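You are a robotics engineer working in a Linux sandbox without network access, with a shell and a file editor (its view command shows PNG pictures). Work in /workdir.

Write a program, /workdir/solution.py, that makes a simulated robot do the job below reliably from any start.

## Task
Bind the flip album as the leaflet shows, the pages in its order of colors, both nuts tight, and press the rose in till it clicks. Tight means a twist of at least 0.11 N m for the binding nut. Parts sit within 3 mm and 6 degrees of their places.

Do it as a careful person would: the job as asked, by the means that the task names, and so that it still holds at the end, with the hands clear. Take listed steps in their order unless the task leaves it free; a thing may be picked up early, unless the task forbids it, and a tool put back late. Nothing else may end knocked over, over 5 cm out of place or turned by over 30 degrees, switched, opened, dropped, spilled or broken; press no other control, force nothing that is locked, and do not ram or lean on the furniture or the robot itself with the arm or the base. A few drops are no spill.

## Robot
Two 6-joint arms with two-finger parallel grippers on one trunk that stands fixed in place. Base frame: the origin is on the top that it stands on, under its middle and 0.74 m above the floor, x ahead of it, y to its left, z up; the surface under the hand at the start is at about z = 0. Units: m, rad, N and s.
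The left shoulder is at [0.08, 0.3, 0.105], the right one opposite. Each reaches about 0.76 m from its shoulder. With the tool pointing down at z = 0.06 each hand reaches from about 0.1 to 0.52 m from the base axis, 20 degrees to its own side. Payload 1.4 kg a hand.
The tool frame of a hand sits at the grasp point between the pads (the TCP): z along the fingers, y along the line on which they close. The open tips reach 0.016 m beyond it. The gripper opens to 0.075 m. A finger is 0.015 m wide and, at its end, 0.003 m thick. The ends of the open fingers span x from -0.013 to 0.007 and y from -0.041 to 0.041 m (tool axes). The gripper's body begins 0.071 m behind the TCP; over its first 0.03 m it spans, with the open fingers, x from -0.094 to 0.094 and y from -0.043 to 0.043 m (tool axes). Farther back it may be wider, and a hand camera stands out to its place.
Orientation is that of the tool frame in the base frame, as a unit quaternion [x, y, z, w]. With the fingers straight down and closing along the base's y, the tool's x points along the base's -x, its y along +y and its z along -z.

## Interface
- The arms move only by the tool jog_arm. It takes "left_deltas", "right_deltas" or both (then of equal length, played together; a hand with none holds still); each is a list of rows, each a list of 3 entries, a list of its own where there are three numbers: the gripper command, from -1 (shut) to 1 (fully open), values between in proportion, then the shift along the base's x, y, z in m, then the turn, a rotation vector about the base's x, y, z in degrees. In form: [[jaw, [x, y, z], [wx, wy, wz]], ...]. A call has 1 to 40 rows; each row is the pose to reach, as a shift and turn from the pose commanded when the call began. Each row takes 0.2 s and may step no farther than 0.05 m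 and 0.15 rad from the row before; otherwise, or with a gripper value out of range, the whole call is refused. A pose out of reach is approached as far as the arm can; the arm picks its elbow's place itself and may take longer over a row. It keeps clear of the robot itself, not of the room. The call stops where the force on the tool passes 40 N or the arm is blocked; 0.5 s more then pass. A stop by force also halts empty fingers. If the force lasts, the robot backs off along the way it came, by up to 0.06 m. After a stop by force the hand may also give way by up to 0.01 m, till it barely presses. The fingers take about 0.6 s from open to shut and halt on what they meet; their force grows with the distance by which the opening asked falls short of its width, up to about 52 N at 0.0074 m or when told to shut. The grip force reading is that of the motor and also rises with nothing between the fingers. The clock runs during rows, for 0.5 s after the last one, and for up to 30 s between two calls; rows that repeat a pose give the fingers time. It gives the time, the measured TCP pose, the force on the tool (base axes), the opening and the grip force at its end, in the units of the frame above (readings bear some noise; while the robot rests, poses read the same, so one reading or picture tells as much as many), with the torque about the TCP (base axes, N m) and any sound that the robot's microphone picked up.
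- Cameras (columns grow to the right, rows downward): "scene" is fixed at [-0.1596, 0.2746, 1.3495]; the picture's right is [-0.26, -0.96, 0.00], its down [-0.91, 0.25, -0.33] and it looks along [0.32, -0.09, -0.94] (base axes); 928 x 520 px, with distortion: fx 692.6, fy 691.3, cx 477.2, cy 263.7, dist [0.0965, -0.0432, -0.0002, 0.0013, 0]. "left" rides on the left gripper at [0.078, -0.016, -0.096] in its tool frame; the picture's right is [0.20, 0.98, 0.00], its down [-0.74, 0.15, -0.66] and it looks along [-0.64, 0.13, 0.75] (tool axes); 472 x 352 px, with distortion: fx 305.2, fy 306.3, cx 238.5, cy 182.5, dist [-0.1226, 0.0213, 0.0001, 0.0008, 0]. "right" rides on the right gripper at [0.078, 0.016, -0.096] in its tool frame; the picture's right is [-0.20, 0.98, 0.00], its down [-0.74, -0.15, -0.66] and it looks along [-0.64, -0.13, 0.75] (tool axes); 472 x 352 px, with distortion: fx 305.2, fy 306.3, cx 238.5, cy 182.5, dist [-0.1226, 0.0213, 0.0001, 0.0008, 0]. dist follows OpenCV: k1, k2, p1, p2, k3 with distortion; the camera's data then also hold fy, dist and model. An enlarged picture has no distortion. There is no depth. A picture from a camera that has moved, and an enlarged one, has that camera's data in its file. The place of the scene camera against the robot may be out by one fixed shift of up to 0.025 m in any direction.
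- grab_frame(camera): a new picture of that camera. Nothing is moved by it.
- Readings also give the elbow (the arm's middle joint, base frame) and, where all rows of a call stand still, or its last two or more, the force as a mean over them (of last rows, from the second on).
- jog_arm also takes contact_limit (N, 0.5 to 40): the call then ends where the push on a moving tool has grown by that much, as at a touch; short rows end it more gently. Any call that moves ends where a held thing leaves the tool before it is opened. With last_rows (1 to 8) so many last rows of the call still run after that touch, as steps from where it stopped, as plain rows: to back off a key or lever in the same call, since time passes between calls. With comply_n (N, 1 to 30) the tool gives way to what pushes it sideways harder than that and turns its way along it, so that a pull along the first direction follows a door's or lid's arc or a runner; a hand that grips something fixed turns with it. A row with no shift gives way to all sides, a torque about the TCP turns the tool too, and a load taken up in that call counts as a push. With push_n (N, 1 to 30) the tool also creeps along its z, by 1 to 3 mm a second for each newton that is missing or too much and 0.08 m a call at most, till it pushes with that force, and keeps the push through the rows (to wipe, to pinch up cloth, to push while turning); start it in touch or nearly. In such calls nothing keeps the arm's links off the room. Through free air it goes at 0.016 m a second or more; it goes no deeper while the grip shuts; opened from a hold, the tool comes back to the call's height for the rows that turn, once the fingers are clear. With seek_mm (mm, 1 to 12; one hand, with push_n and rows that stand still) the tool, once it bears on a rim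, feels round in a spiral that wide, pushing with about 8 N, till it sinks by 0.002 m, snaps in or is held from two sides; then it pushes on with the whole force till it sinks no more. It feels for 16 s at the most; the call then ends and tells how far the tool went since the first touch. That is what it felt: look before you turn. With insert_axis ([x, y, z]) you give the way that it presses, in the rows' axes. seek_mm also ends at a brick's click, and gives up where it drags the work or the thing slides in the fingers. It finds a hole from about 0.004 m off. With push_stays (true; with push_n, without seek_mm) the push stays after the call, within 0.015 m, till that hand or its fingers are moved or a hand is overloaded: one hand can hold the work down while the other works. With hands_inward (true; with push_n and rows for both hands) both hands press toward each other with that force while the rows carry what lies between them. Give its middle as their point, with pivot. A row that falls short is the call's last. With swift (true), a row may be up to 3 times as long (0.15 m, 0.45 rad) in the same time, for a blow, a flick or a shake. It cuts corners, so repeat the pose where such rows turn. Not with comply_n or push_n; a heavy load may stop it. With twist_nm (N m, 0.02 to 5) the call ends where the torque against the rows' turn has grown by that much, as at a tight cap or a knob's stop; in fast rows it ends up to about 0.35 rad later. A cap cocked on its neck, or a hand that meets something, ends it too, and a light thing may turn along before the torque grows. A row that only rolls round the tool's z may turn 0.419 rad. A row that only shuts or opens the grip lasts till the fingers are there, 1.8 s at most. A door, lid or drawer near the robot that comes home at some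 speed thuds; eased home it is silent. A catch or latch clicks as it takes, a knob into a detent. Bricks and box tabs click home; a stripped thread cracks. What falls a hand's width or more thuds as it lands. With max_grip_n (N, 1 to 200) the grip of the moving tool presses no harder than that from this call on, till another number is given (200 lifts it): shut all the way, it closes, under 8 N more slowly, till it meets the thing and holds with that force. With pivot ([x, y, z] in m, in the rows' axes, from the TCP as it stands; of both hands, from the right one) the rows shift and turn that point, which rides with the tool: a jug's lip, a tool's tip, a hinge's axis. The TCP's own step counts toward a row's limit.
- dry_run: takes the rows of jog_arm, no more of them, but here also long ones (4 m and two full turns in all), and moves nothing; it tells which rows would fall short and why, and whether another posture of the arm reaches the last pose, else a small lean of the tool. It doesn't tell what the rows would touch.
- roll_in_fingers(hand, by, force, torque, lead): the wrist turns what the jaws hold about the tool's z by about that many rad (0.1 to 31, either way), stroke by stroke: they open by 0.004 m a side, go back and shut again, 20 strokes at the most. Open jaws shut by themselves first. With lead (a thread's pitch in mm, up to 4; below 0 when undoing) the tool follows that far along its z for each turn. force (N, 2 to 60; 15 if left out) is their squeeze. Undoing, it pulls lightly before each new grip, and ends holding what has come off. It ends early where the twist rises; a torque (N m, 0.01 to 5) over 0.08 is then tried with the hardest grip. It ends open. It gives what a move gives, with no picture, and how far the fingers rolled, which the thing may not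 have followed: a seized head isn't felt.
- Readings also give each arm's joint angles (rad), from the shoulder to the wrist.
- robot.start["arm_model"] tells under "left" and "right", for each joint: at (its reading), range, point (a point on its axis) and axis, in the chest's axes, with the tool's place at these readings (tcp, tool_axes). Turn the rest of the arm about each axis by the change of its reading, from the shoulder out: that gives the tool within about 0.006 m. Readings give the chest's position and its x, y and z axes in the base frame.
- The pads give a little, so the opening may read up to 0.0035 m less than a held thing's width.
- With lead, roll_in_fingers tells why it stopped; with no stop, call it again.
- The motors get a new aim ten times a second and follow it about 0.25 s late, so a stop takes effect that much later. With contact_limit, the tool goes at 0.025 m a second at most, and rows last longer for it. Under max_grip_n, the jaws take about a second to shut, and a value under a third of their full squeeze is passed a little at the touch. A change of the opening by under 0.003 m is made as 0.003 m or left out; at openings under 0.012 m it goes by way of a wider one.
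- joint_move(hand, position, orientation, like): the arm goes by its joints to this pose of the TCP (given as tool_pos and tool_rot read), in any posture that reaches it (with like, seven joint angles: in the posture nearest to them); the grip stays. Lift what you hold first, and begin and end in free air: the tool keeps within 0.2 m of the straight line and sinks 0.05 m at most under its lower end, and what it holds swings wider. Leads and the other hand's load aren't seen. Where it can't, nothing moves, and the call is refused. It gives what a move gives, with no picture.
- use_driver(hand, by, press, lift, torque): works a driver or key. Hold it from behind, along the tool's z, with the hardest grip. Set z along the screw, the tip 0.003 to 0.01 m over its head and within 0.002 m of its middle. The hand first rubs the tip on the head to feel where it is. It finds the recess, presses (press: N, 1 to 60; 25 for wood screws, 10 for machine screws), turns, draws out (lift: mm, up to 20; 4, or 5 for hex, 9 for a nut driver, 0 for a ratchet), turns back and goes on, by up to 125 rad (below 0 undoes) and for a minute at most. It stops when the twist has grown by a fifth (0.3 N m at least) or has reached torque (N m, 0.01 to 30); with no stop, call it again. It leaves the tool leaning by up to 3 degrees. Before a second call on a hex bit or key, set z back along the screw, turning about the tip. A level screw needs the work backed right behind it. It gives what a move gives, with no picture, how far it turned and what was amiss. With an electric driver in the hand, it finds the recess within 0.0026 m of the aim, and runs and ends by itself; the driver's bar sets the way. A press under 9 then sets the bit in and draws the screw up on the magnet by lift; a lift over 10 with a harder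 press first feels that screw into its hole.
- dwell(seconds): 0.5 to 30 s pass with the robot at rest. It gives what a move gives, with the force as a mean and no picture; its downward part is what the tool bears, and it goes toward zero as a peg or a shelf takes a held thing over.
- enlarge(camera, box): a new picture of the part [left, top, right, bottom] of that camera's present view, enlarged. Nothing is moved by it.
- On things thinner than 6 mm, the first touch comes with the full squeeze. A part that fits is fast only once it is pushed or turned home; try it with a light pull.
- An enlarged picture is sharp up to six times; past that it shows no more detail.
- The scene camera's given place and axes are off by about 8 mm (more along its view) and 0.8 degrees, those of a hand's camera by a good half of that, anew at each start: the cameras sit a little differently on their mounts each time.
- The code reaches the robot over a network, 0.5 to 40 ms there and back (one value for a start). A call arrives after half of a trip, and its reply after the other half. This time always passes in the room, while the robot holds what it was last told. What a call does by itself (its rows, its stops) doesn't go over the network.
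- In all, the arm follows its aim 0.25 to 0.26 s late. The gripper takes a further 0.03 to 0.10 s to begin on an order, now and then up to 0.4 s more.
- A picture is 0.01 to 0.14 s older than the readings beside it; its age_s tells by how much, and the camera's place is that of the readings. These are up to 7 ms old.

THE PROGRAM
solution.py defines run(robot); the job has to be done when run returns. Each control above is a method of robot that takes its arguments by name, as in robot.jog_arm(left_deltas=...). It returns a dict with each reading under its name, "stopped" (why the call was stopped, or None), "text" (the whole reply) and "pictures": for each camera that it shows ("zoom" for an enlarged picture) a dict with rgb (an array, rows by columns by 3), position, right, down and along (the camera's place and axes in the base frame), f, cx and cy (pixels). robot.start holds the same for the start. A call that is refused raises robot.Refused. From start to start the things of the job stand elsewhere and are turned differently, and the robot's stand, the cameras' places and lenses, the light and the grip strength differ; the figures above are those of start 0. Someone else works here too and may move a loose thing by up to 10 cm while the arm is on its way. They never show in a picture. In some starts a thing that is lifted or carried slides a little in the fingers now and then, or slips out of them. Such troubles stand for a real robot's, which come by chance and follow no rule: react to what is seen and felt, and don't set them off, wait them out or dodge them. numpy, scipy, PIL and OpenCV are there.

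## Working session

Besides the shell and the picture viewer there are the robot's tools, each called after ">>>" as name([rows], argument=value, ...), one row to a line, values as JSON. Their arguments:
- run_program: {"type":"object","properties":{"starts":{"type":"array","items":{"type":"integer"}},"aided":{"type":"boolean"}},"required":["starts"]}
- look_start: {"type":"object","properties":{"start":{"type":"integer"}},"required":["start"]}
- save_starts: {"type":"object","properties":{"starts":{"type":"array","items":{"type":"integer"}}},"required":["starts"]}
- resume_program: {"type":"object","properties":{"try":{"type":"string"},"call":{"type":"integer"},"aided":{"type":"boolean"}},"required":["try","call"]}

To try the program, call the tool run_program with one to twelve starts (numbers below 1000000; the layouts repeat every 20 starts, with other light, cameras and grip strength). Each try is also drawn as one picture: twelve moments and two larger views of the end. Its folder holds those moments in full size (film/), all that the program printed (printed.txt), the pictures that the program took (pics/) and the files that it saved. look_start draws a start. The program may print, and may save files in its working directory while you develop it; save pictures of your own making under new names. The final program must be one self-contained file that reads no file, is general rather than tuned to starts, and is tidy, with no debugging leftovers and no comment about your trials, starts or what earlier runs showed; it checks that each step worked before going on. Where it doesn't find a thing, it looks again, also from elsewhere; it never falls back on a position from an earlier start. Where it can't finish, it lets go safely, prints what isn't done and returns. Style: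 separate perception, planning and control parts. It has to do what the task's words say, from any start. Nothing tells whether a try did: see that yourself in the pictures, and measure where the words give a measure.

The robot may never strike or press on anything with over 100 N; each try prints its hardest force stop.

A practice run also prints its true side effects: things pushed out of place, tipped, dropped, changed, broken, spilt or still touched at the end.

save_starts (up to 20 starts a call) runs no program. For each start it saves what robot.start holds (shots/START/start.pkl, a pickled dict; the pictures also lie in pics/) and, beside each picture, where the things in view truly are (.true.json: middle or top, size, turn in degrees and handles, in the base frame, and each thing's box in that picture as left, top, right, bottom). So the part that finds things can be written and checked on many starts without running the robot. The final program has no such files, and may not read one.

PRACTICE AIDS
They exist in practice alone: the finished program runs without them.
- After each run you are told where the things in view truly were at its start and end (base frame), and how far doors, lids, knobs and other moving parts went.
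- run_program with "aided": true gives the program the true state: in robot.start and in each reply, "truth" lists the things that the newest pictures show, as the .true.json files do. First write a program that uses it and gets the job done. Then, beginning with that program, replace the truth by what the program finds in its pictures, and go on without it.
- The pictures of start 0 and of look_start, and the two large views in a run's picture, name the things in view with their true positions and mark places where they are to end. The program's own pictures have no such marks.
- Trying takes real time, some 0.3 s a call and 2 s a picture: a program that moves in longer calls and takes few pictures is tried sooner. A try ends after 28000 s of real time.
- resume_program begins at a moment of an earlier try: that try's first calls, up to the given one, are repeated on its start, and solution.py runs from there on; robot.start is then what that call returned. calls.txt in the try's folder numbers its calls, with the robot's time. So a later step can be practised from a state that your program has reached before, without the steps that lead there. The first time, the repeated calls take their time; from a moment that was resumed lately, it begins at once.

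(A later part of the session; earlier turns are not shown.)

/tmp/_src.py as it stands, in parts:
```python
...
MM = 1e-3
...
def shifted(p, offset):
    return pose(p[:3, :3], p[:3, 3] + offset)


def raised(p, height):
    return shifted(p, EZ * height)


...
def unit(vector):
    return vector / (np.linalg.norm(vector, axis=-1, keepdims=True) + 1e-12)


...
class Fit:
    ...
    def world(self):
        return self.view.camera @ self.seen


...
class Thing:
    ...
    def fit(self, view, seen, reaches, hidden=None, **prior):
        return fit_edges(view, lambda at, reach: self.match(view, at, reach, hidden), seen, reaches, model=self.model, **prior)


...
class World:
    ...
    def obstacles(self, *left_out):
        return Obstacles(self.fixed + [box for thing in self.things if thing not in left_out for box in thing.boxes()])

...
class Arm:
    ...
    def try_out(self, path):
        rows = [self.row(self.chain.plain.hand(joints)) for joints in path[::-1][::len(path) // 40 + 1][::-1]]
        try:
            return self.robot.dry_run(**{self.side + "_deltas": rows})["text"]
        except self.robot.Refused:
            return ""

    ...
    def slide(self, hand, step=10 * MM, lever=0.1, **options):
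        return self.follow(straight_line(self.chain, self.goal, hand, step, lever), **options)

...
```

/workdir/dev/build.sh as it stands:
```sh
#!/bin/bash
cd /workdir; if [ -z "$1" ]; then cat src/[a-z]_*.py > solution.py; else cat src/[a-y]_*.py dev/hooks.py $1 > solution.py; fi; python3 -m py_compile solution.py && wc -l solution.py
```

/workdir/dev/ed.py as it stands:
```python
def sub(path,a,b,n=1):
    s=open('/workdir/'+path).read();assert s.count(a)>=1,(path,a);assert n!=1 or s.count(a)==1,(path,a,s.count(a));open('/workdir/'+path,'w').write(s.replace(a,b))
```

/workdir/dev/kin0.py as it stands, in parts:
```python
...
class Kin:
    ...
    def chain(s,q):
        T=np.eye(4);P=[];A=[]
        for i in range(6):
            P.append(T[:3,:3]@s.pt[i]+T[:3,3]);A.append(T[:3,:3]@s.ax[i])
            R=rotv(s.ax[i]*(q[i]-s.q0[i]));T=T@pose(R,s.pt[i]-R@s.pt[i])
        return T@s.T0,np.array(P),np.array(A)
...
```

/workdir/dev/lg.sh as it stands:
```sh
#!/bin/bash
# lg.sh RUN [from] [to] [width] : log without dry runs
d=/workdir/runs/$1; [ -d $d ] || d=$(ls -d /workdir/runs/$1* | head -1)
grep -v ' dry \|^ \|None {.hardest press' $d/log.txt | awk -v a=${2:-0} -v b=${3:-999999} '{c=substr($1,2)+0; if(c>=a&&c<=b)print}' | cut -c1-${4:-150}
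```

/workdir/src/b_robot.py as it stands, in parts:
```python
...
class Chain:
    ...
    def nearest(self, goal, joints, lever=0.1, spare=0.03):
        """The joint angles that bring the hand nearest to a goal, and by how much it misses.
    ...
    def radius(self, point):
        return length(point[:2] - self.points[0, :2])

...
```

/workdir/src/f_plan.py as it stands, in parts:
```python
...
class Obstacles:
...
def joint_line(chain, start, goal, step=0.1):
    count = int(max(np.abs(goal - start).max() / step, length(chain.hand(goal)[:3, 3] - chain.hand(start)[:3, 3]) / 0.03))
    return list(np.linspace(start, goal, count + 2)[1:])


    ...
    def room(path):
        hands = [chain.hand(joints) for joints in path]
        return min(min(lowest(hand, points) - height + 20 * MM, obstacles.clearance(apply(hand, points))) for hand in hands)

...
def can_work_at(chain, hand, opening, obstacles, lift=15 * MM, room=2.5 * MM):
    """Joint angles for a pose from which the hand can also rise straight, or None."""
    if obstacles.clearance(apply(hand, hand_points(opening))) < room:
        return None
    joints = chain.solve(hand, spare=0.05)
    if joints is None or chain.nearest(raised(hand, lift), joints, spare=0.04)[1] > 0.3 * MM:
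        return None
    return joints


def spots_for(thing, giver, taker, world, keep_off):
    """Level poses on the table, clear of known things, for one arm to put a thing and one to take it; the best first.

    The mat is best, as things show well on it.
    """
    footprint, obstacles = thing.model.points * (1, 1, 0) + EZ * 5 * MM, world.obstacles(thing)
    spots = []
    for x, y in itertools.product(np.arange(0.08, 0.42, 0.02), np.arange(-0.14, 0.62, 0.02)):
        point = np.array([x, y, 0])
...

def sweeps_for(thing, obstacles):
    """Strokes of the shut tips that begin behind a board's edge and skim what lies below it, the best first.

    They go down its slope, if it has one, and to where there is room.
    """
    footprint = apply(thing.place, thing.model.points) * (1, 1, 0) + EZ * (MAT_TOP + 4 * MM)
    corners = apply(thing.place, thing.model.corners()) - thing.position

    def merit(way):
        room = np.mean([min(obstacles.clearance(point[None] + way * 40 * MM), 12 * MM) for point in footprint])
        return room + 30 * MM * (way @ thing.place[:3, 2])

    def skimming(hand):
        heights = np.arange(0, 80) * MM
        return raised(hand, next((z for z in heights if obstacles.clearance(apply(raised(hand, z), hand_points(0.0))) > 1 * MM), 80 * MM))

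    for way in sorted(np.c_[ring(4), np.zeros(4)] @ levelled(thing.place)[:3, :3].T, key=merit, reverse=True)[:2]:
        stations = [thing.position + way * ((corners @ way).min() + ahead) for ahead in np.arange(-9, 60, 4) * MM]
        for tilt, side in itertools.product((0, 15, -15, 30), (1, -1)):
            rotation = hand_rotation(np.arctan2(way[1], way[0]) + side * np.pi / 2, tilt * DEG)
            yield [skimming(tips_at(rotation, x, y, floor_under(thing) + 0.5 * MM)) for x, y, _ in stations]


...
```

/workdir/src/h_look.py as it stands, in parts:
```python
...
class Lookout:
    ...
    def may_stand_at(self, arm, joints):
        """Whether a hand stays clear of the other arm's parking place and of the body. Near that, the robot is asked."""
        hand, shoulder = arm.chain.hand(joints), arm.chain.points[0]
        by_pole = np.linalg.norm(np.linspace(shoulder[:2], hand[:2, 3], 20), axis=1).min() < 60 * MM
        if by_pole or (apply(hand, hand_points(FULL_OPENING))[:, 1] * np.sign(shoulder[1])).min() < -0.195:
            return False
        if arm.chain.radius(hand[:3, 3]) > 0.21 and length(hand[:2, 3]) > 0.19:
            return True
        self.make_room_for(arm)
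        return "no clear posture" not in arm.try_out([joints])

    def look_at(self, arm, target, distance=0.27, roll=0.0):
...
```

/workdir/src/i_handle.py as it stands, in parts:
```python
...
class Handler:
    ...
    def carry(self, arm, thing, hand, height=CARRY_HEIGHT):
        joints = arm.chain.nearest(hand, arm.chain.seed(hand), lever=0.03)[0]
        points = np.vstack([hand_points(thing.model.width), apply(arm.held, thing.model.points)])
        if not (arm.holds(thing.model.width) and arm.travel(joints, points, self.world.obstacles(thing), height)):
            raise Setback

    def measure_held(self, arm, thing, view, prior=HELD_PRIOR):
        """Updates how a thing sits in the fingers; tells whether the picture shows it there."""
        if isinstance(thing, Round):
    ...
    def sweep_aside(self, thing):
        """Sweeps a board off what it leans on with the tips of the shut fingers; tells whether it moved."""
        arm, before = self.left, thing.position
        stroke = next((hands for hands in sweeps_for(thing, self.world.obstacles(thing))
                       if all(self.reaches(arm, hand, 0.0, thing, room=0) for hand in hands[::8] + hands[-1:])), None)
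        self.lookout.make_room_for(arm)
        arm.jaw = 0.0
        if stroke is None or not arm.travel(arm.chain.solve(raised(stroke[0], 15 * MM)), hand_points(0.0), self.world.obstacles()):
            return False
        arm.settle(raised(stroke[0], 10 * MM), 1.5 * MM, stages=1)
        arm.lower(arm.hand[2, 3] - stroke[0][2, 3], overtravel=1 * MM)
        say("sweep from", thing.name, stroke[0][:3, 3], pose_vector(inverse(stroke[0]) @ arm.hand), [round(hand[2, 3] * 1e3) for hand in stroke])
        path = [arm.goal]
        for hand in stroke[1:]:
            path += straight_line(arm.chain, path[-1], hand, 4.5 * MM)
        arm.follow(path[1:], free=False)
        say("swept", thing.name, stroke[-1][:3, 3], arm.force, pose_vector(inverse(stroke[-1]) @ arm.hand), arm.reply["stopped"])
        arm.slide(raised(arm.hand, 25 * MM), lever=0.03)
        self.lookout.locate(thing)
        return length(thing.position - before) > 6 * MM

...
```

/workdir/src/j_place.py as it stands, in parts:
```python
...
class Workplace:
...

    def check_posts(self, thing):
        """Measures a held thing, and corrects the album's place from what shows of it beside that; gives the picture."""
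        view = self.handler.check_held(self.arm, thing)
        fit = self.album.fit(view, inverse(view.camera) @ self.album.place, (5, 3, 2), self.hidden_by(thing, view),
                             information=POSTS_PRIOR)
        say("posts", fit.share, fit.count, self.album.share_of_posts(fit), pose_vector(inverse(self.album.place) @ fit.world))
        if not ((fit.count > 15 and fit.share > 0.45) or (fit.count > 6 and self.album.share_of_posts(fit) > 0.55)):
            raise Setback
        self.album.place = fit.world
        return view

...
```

```bash
cd /workdir; cat > /tmp/e.py <<'EOF'
exec(open('/workdir/dev/ed.py').read())
sub('src/h_look.py','''        return "no clear posture" not in arm.try_out([joints])
''','''        way_in = joint_line(arm.chain, arm.goal, arm.chain.nearest(raised(hand, 45 * MM), joints, lever=0.02)[0])
        answers = (arm.try_out(way_in + end) for end in ([joints], []))
        return not any("no clear posture" in text or ("would meet" in text and "last pose" in text) for text in answers)
''')
sub('src/f_plan.py','def sweeps_for(thing, obstacles):','def sweeps_for(thing, chain, obstacles):')
sub('src/f_plan.py','''    They go down its slope, if it has one, and to where there is room.
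''','''    They go down its slope, if it has one, and to where there is room, but not too close to the arm's base.
''')
sub('src/f_plan.py','''        return room + 30 * MM * (way @ thing.place[:3, 2])''','''        return room + 60 * MM * (way @ thing.place[:3, 2]) - max(0.16 - chain.radius(thing.position + way * 40 * MM), 0) / 4''')
sub('src/i_handle.py','sweeps_for(thing, self.world.obstacles(thing))','sweeps_for(thing, arm.chain, self.world.obstacles(thing))')
sub('src/j_place.py','''    def check_posts(self, thing):
        """Measures a held thing, and corrects the album's place from what shows of it beside that; gives the picture."""
''','''    def see_posts(self, thing):
        """Measures a held thing, and corrects the album's place from what shows beside it; gives the picture, or None."""
''')
sub('src/j_place.py','''            raise Setback
        self.album.place = fit.world
        return view
''','''            return None
        self.album.place = fit.world
        return view

    def check_posts(self, thing):
        """Tries that from three places, as the hand and its load may hide the posts."""
        hand = self.arm.chain.hand(self.arm.goal)
        for back in (0, 20 * MM, -12 * MM):
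            if back:
                self.arm.slide(shifted(hand, unit(hand[:3, 0] * (1, 1, 0)) * back))
            view = self.see_posts(thing)
            if view is not None:
                return view
        raise Setback
''')
EOF
python3 /tmp/e.py; dev/build.sh dev/r1.py; python3 dev/lint.py; sed -n 60,154p src/b_robot.py
```

```text
2723 solution.py
unknown attrs ['ModuleType', 'Pickler', 'Unpickler', 'WeakSet', 'as_matrix', 'as_rotvec', 'dry_run', 'enlarge', 'flush', 'format_exc', 'from_matrix', 'from_quat', 'grab_frame', 'islice', 'jog_arm', 'lru_cache', 'modules', 'product', 'write']
unused ['guarded', 'run', 'do', 'persistent_id', 'persistent_load', 'PICS']
    def frames(self, joints):
        """The tool's pose, and a point on each joint's axis with its direction."""
        angles = (joints - self.rest)[:, None, None]
        links = np.eye(4) + np.sin(angles) * self.screws + (1 - np.cos(angles)) * (self.screws @ self.screws)
        for index in range(1, 6):
            links[index] = links[index - 1] @ links[index]
        points = np.einsum("jab,jb->ja", links[:, :3, :3], self.points) + links[:, :3, 3]
        return links[5] @ self.tool, points, np.einsum("jab,jb->ja", links[:, :3, :3], self.axes)

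    def hand(self, joints):
        return self.frames(joints)[0]

    def weight_torques(self, joints):
        tool, p, axes = self.frames(joints)
        centres = np.array([(p[1] + p[2]) / 2, (p[2] + p[3]) / 2, p[3], p[4], (p[5] + tool[:3, 3]) / 2])
        carried = (np.arange(5) >= np.arange(6)[:, None] - 1) * self.LINK_MASSES
        levers = carried @ centres - carried.sum(1)[:, None] * p
        return 9.8 * (levers[:, 0] * axes[:, 1] - levers[:, 1] * axes[:, 0])

    def elbow_room(self, joints):
        """How far the elbow stays within the robot's own width on the right, where a wall may be."""
        return self.frames(joints)[1][2, 1] + 0.365

    def margin(self, joints):
        return float(np.minimum(joints - self.low, self.high - joints).min())

    def nearest(self, goal, joints, lever=0.1, spare=0.03):
        """The joint angles that bring the hand nearest to a goal, and by how much it misses.

        The lever turns errors of rotation into lengths; a short one lets the hand lean to get there.
        """
        weights, low, high = np.repeat([1.0, lever], 3), self.low + spare, self.high - spare
        joints = np.clip(joints, low, high)
        for _ in range(40):
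            hand, points, axes = self.frames(joints)
            error = weights * np.r_[goal[:3, 3] - hand[:3, 3], turn_vector(goal[:3, :3] @ hand[:3, :3].T)]
            slopes = np.c_[np.cross(axes, hand[:3, 3] - points), axes].T * weights[:, None]
            damping = np.eye(6) * (1e-9 + 0.002 * length(error) * lever)
            step = np.linalg.solve(slopes.T @ slopes + damping, slopes.T @ error)
            slopes[:, ((joints <= low) & (step < 0)) | ((joints >= high) & (step > 0))] = 0
            step = np.linalg.solve(slopes.T @ slopes + damping, slopes.T @ error)
            if np.abs(step).max() < 2e-5:
                break
            joints = np.clip(joints + step * min(1.0, 0.4 / np.abs(step).max()), low, high)
        return joints, length(error)

    def seed(self, goal):
        """Joint angles in the usual posture, turned toward a goal."""
        joints = np.array([self.bearing(goal[:3, 3]) * self.axes[0, 2], 0.2, 1.8, 1.0, np.pi / 2, 0.0])
        joints[5] = wrap(yaw_of(goal) - yaw_of(self.hand(joints))) * self.axes[5, 2]
        return joints

    def solve(self, goal, spare=0.03):
        """The joint angles for a pose of the hand, or None."""
        joints, miss = self.nearest(goal, self.seed(goal), spare=spare)
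        return joints if miss < 0.3 * MM and self.elbow_room(joints) > 15 * MM else None

    def bearing(self, point):
        return np.arctan2(point[1] - self.points[0, 1], point[0] - self.points[0, 0])

    def radius(self, point):
        return length(point[:2] - self.points[0, :2])

    def around(self, radius, bearing, z=0.0):
        return np.array([*(self.points[0, :2] + radius * np.array([np.cos(bearing), np.sin(bearing)])), z])


class CalibratedChain(Chain):
    """The arm as it truly stands: base, joint zeros, sag under its own weight and hand are all a little off."""

    USUAL = np.r_[np.zeros(12), np.repeat([0.04, 1.15], 3) * DEG, 0, 0, 1.5 * MM, np.zeros(3)]
    SPREAD = np.r_[np.repeat([5 * MM, 0.7 * DEG], 3), np.repeat([1.2, 2.5], 3) * DEG,
                   np.repeat([0.03, 0.3], 3) * DEG, np.repeat([1.2 * MM, 0.4 * DEG], 3)]

    def __init__(self, start, side):
        super().__init__(start, side)
        self.plain = Chain(start, side)
        self.adopt(self.USUAL)

    def adopt(self, errors):
        self.errors = errors
        self.base, self.flange = pose_from(errors[:6]), pose_from(errors[18:])

    def frames(self, joints):
        sag = self.errors[12:18] * self.plain.weight_torques(joints)
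        tool, points, axes = self.plain.frames(joints + self.errors[6:12] + sag)
        return self.base @ tool @ self.flange, apply(self.base, points), axes @ self.base[:3, :3].T

    def sensitivity(self, joints):
        """The hand's pose, and its small motion in the world for a change of each of the errors."""
        hand, points, axes = self.frames(joints)
        screws = np.c_[np.cross(points, axes), axes].T
        return hand, np.hstack([np.eye(6), screws, screws * self.plain.weight_torques(joints), adjoint(hand)])
```

>>> resume_program(try="047_start120", call=390, aided=true)

```text
start 120: the program ran to its end; ended at 672 s after 353 calls; force stops 0; side effects: none; picture: runs/057_start120/film.png
truly, at the start (base frame, m): back cover middle [0.164, 0.191, 0.031], turned 152.0 degrees; spacer strip middle [0.435, 0.306, 0.017], turned 0.0 degrees; album page middle [0.34, 0.031, 0.019], turned -90.0 degrees; spacer strip middle [0.435, 0.263, 0.017], turned 0.0 degrees; album page middle [0.254, 0.401, 0.019], turned -90.0 degrees; spacer strip middle [0.435, 0.22, 0.017], turned 0.0 degrees; album page middle [0.426, 0.031, 0.019], turned -90.0 degrees; spacer strip middle [0.435, 0.177, 0.017], turned 0.0 degrees; album page middle [0.426, 0.401, 0.019], turned -90.0 degrees; spacer strip middle [0.435, 0.134, 0.017], turned 0.0 degrees; album page middle [0.254, 0.031, 0.017], turned -90.0 degrees; front cover middle [0.34, 0.405, 0.017], turned -90.0 degrees; binding nut middle [0.365, -0.126, 0.015], turned -45.0 degrees; binding nut middle [0.336, -0.183, 0.01], turned 19.0 degrees; paper rose middle [0.207, 0.57, 0.016], turned 97.0 degrees; spacer rest middle [0.435, 0.22, 0.011], turned -90.0 degrees
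truly, at the end (base frame, m): back cover middle [0.269, 0.224, 0.033], turned -111.0 degrees; spacer strip middle [0.288, 0.217, 0.012], turned -111.0 degrees; album page middle [0.268, 0.22, 0.018], turned -111.0 degrees; spacer strip middle [0.288, 0.216, 0.019], turned -111.0 degrees; album page middle [0.268, 0.22, 0.025], turned -111.0 degrees; spacer strip middle [0.288, 0.217, 0.026], turned -111.0 degrees; album page middle [0.268, 0.22, 0.032], turned -111.0 degrees; spacer strip middle [0.288, 0.217, 0.033], turned -111.0 degrees; album page middle [0.268, 0.219, 0.039], turned -111.0 degrees; spacer strip middle [0.435, 0.134, 0.017], turned 0.0 degrees; album page middle [0.254, 0.031, 0.017], turned -90.0 degrees; front cover middle [0.34, 0.405, 0.017], turned -90.0 degrees; binding nut middle [0.365, -0.126, 0.015], turned -45.0 degrees; binding nut middle [0.336, -0.183, 0.01], turned 19.0 degrees; paper rose middle [0.207, 0.57, 0.016], turned 97.0 degrees; spacer rest middle [0.435, 0.22, 0.011], turned -90.0 degrees
case 120
RECOVERED
```

>>> resume_program(try="047_start122", call=192, aided=true)

```text
start 122: the program ran to its end; ended at 384 s after 85 calls; force stops 0; side effects: none; picture: runs/058_start122/film.png
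truly, at the start (base frame, m): back cover middle [0.233, 0.209, 0.033], turned -174.0 degrees; spacer strip middle [0.426, 0.26, 0.017], turned 1.0 degrees; album page middle [0.336, -0.016, 0.019], turned -89.0 degrees; spacer strip middle [0.426, 0.217, 0.017], turned 1.0 degrees; album page middle [0.243, 0.352, 0.019], turned -89.0 degrees; spacer strip middle [0.427, 0.174, 0.017], turned 1.0 degrees; album page middle [0.422, -0.015, 0.019], turned -89.0 degrees; spacer strip middle [0.428, 0.131, 0.017], turned 1.0 degrees; album page middle [0.415, 0.355, 0.019], turned -89.0 degrees; spacer strip middle [0.429, 0.088, 0.017], turned 1.0 degrees; album page middle [0.25, -0.018, 0.017], turned -89.0 degrees; front cover middle [0.329, 0.358, 0.017], turned -89.0 degrees; binding nut middle [0.213, -0.184, 0.015], turned 172.0 degrees; binding nut middle [0.157, -0.075, 0.009], turned 24.0 degrees; paper rose middle [0.19, 0.487, 0.016], turned -40.0 degrees; page rest middle [0.329, 0.358, 0.011], turned -89.0 degrees
truly, at the end (base frame, m): back cover middle [0.261, 0.172, 0.033], turned -124.0 degrees; spacer strip middle [0.277, 0.161, 0.012], turned -124.0 degrees; album page middle [0.258, 0.168, 0.018], turned -124.0 degrees; spacer strip middle [0.426, 0.214, 0.017], turned 1.0 degrees; album page middle [0.243, 0.352, 0.019], turned -89.0 degrees; spacer strip middle [0.427, 0.171, 0.017], turned 1.0 degrees; album page middle [0.422, -0.015, 0.019], turned -89.0 degrees; spacer strip middle [0.428, 0.128, 0.017], turned 1.0 degrees; album page middle [0.415, 0.355, 0.019], turned -89.0 degrees; spacer strip middle [0.429, 0.085, 0.017], turned 1.0 degrees; album page middle [0.25, -0.018, 0.017], turned -89.0 degrees; front cover middle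 [0.329, 0.358, 0.017], turned -89.0 degrees; binding nut middle [0.213, -0.184, 0.015], turned 172.0 degrees; binding nut middle [0.157, -0.075, 0.009], turned 24.0 degrees; paper rose middle [0.19, 0.487, 0.016], turned -40.0 degrees; page rest middle [0.329, 0.358, 0.011], turned -89.0 degrees
case 122
RECOVERED
```

```bash
cd /workdir; for r in 057_start120 058_start122; do echo == $r; dev/lg.sh $r 0 99999 170 | grep -v 'layer\|held' | head -44; done; cp -r src bak/src_06; cat dev/m1.py dev/m2.py
```

```text
== 057_start120
c396 sight back 0.266 113 (10.4 -15.4 -11.9 | -7.2 -5.4 0.0) -5.506 10.27
c401 sight back 0.2834 88 (-5.8 -10.8 -2.0 | 2.9 9.4 4.6) 4.3 9.708
c411 spotted blue [0.2305 0.2434 0.0245] [28.8 -41.6 -104]
c424 sweep from blue [0.2581 0.2333 0.0526] (-0.4 -0.3 -0.3 | 0.2 -0.2 0.1) [53, 53, 53, 53, 54, 54, 54, 54, 29, 22, 22, 22, 22, 22, 22, 22, 22, 22]
c425 swept blue [0.1942 0.2567 0.0216] [0.4 -1 18.4] (0.5 33.0 -23.2 | -8.8 1.1 0.1) None
c431 spotted blue [0.214 0.2503 0.0145] [13.1 -18.5 -108.1]
c445 sweep from blue [0.2474 0.2385 0.0527] (0.2 -0.2 -0.2 | 0.0 -0.2 -0.2) [53, 53, 54, 54, 54, 29, 22, 22, 22, 22, 22, 22, 22, 22, 22, 22, 22, 22]
c446 swept blue [0.1832 0.2611 0.0217] [3.6 -1.3 3] (1.2 11.7 -5.1 | -2.9 0.5 0.1) None
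c452 spotted blue [0.1841 0.2612 0.0056] [7.2 -5.2 -108.3]
c455 sight back 0.9733 283 (0.7 3.4 0.1 | 2.5 -0.2 -0.4) 5.907 0.8518
c459 !! jog_arm None {'left hand out of reach, approached as far as the arm can': "row 8 (row 8: the arm would meet the robot's body; short by 0.008 m and 0.017 rad)"}
c463 !! jog_arm None {'left hand out of reach, approached as far as the arm can': "row 6 (row 6: the arm would meet the robot's body; short by 0.004 m and 0.0 rad)"}
c475 sight blue 0.9899 315 (-0.5 -1.2 -0.0 | 0.1 -0.4 -0.2) 5.472 7.633
c489 grip blue 11 0.0554 8.3 (1.9 -0.4 -6.8 | -0.1 -0.2 0.0)
c491 SETBACK blue 0.0274 [0.1853 0.2609 0.0176]
c501 spotted blue [0.1848 0.2605 0.0059] [7.4 -5.9 -108.8]
c528 sight blue 1 307 (2.9 -1.8 0.8 | 0.1 0.6 -0.1) 6.339 8.365
c557 grip blue 31 0.0554 8.7 (2.9 -0.6 -5.1 | 0.0 -0.1 0.0)
c562 posts 0.288 9 0.8636 (-1.7 -2.8 -0.1 | 0.0 -0.0 -0.1)
c568    hover [0.4 0.2 5.6 0.4 0.4 5.8]
c570    in [1.3 0.1 0.3 1.3 0.5 0.1]
c570 MISSED blue
c573 posts 0.1714 6 0.5909 (-1.1 -0.1 -0.0 | -0.0 -0.0 0.0)
c575 posts 0.1655 6 0.5909 (0.6 -0.1 0.0 | 0.0 0.0 -0.0)
c577 posts 0.3333 5 0.6875 (-1.5 0.1 0.0 | 0.0 -0.0 0.0)
c577 SETBACK blue 0.0554 [0.2232 0.2574 0.0715]
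c594 sight back 0.9755 285 (2.2 3.7 0.4 | 1.1 -0.1 0.1) 6.262 1.122
c604 !! jog_arm None {'left hand out of reach, approached as far as the arm can': "row 10 (row 10: the arm would meet the robot's body; short by 0.004 m and 0.0 rad)"}
c623 !! jog_arm None {'left hand out of reach, approached as far as the arm can': "row 7 (row 7: the arm would meet the robot's body; short by 0.008 m and 0.0 rad)"}
c658 sight blue 1 262 (-4.2 2.3 -0.9 | -0.1 -0.5 0.1) 5.985 8.118
c672 grip blue 11 0.0356 12.8 (2.1 1.5 -4.7 | -0.2 -0.4 0.2)
c682 !! jog_arm None {'left hand out of reach, approached as far as the arm can': "row 11 (row 11: the arm would meet the robot's body; short by 0.004 m and 0.0 rad)"}
c699 sight blue 0.9963 292 (0.4 11.9 -1.9 | -7.1 -2.8 -1.1) 5.659 0.7247
c710 sight blue 0.9979 314 (2.5 0.5 -0.5 | 0.9 -0.2 -0.0) 5.491 0.9287
c723 grip blue 51 0.0554 12.8 (-1.1 1.0 -3.7 | -0.2 -0.2 -0.0)
c728 posts 0.5238 11 0.8846 (0.5 0.6 0.0 | -0.0 0.0 -0.0)
c730    hover [0.1 -0.5 3.3 0.1 -0.4 3]
c732    in [0.4 -1 -6.6 0.4 -0.8 -7]
c733    down [0.8 -0.3 0.1 0.8 -0.1 -0.6]
c738 sight back 0.9421 362 (-0.2 -0.0 0.1 | 0.2 -0.1 0.1) 6.144 0.1914
== 058_start122
c198 sight back 0.4848 252 (-1.3 -15.3 -0.5 | -0.3 -0.9 -3.0) 5.541 0.9429
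c203 sight back 0.4484 203 (0.9 -12.4 -4.7 | 2.0 -3.7 -5.3) 1.271 4.234
c208 spotted pink [0.2272 0.1688 0.0137] [0.4 -0 -126.1]
c219 sight pink 0.9899 311 (-0.5 -1.4 -0.1 | -0.1 -0.5 -0.3) 13.63 0.2475
c224 grip pink 113 0.0556 7.7 (-0.6 -0.1 -4.2 | 0.4 0.3 0.0)
c226 rearrange pink left [0.08 0.52 0] 0 0
c241 spotted pink [0.0808 0.5185 0.0022] [0.3 -1 -89.8]
c245 sight back 0.9351 186 (1.5 1.1 0.0 | 0.3 -0.0 -0.6) 6.009 0.2556
c249 sight pink 1 308 (-0.3 -1.2 -1.8 | -0.0 0.8 0.1) 0.4273 0.8447
c254 grip pink 3 0.0556 7.8 (-0.2 -0.2 -4.2 | -0.0 0.1 -0.1)
c259 posts 0 0 0.5 (0.0 -0.0 0.0 | 0.0 -0.0 0.0)
c261 posts 1 12 0.9615 (0.1 -0.5 -0.0 | 0.0 0.0 -0.0)
c265    hover [-0.1 -0.6 4.1 -0.1 -0.3 4.3]
c267    in [-0.5 -1.1 -5.2 -0.5 -0.6 -5.1]
c268    down [-0.5 -2.2 -0.1 -0.5 -1.6 0.1]
c273 sight back 0.8244 342 (0.7 -1.1 0.8 | -0.6 -0.0 -0.0) 6.758 0.5496
def body(job):
    try: job.do();print('DONE');say('DONE')
    finally:
        try:
            if job.work and job.work.album.fittings: say('final',nut_truth(job.work.arm.robot))
        finally: job.withdraw()
def run(robot):
    guarded(robot,body)
RNG=np.random.default_rng();DROPPED=set();CARRIED=[None]
_travel=Arm.travel;_carry=Handler.carry
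def carry(self,arm,thing,hand,height=CARRY_HEIGHT):
    CARRIED[0]=thing
    try: _carry(self,arm,thing,hand,height)
    finally: CARRIED[0]=None
def travel(self,joints,points,obstacles,height=SAFE_HEIGHT,**o):
    t=CARRIED[0]
    if t is not None and id(t) not in DROPPED and RNG.random()<.6:
        for path in routes(self.chain,self.goal,joints,points,obstacles,height):
            if "would meet" not in self.try_out(path):
                poses=self.commands(path)
                if len(poses)<6: break
                DROPPED.add(id(t));KEEPALIVE.append(t)
                k=int(RNG.integers(1,min(len(poses),34)));rows=[self.row(a) for a in poses[:k]]
                self.jaw=min(t.model.width+9*MM,FULL_OPENING);rest=(poses[k:]+poses[-1:]*3)[:3]
                self.jog(rows+[self.row(a) for a in rest],rest[-1]);self.jaw=0;self.lose_aim()
                say('LETGO',t.name,k,len(poses),(self.hand@self.held)[:3,3]);return False
    return _travel(self,joints,points,obstacles,height,**o)
KEEPALIVE=[]
Arm.travel=travel;Handler.carry=carry
Screwing.screw_down=lambda s:None
def body(job):
    try: job.do();print('DONE');say('DONE')
    finally: job.withdraw()
def run(robot):
    guarded(robot,body)
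```

```bash
cd /workdir; dev/build.sh dev/m1.py; df -h . | tail -1
```

```text
2712 solution.py
/dev/vda        252G  3.5G   78G   5% /
```

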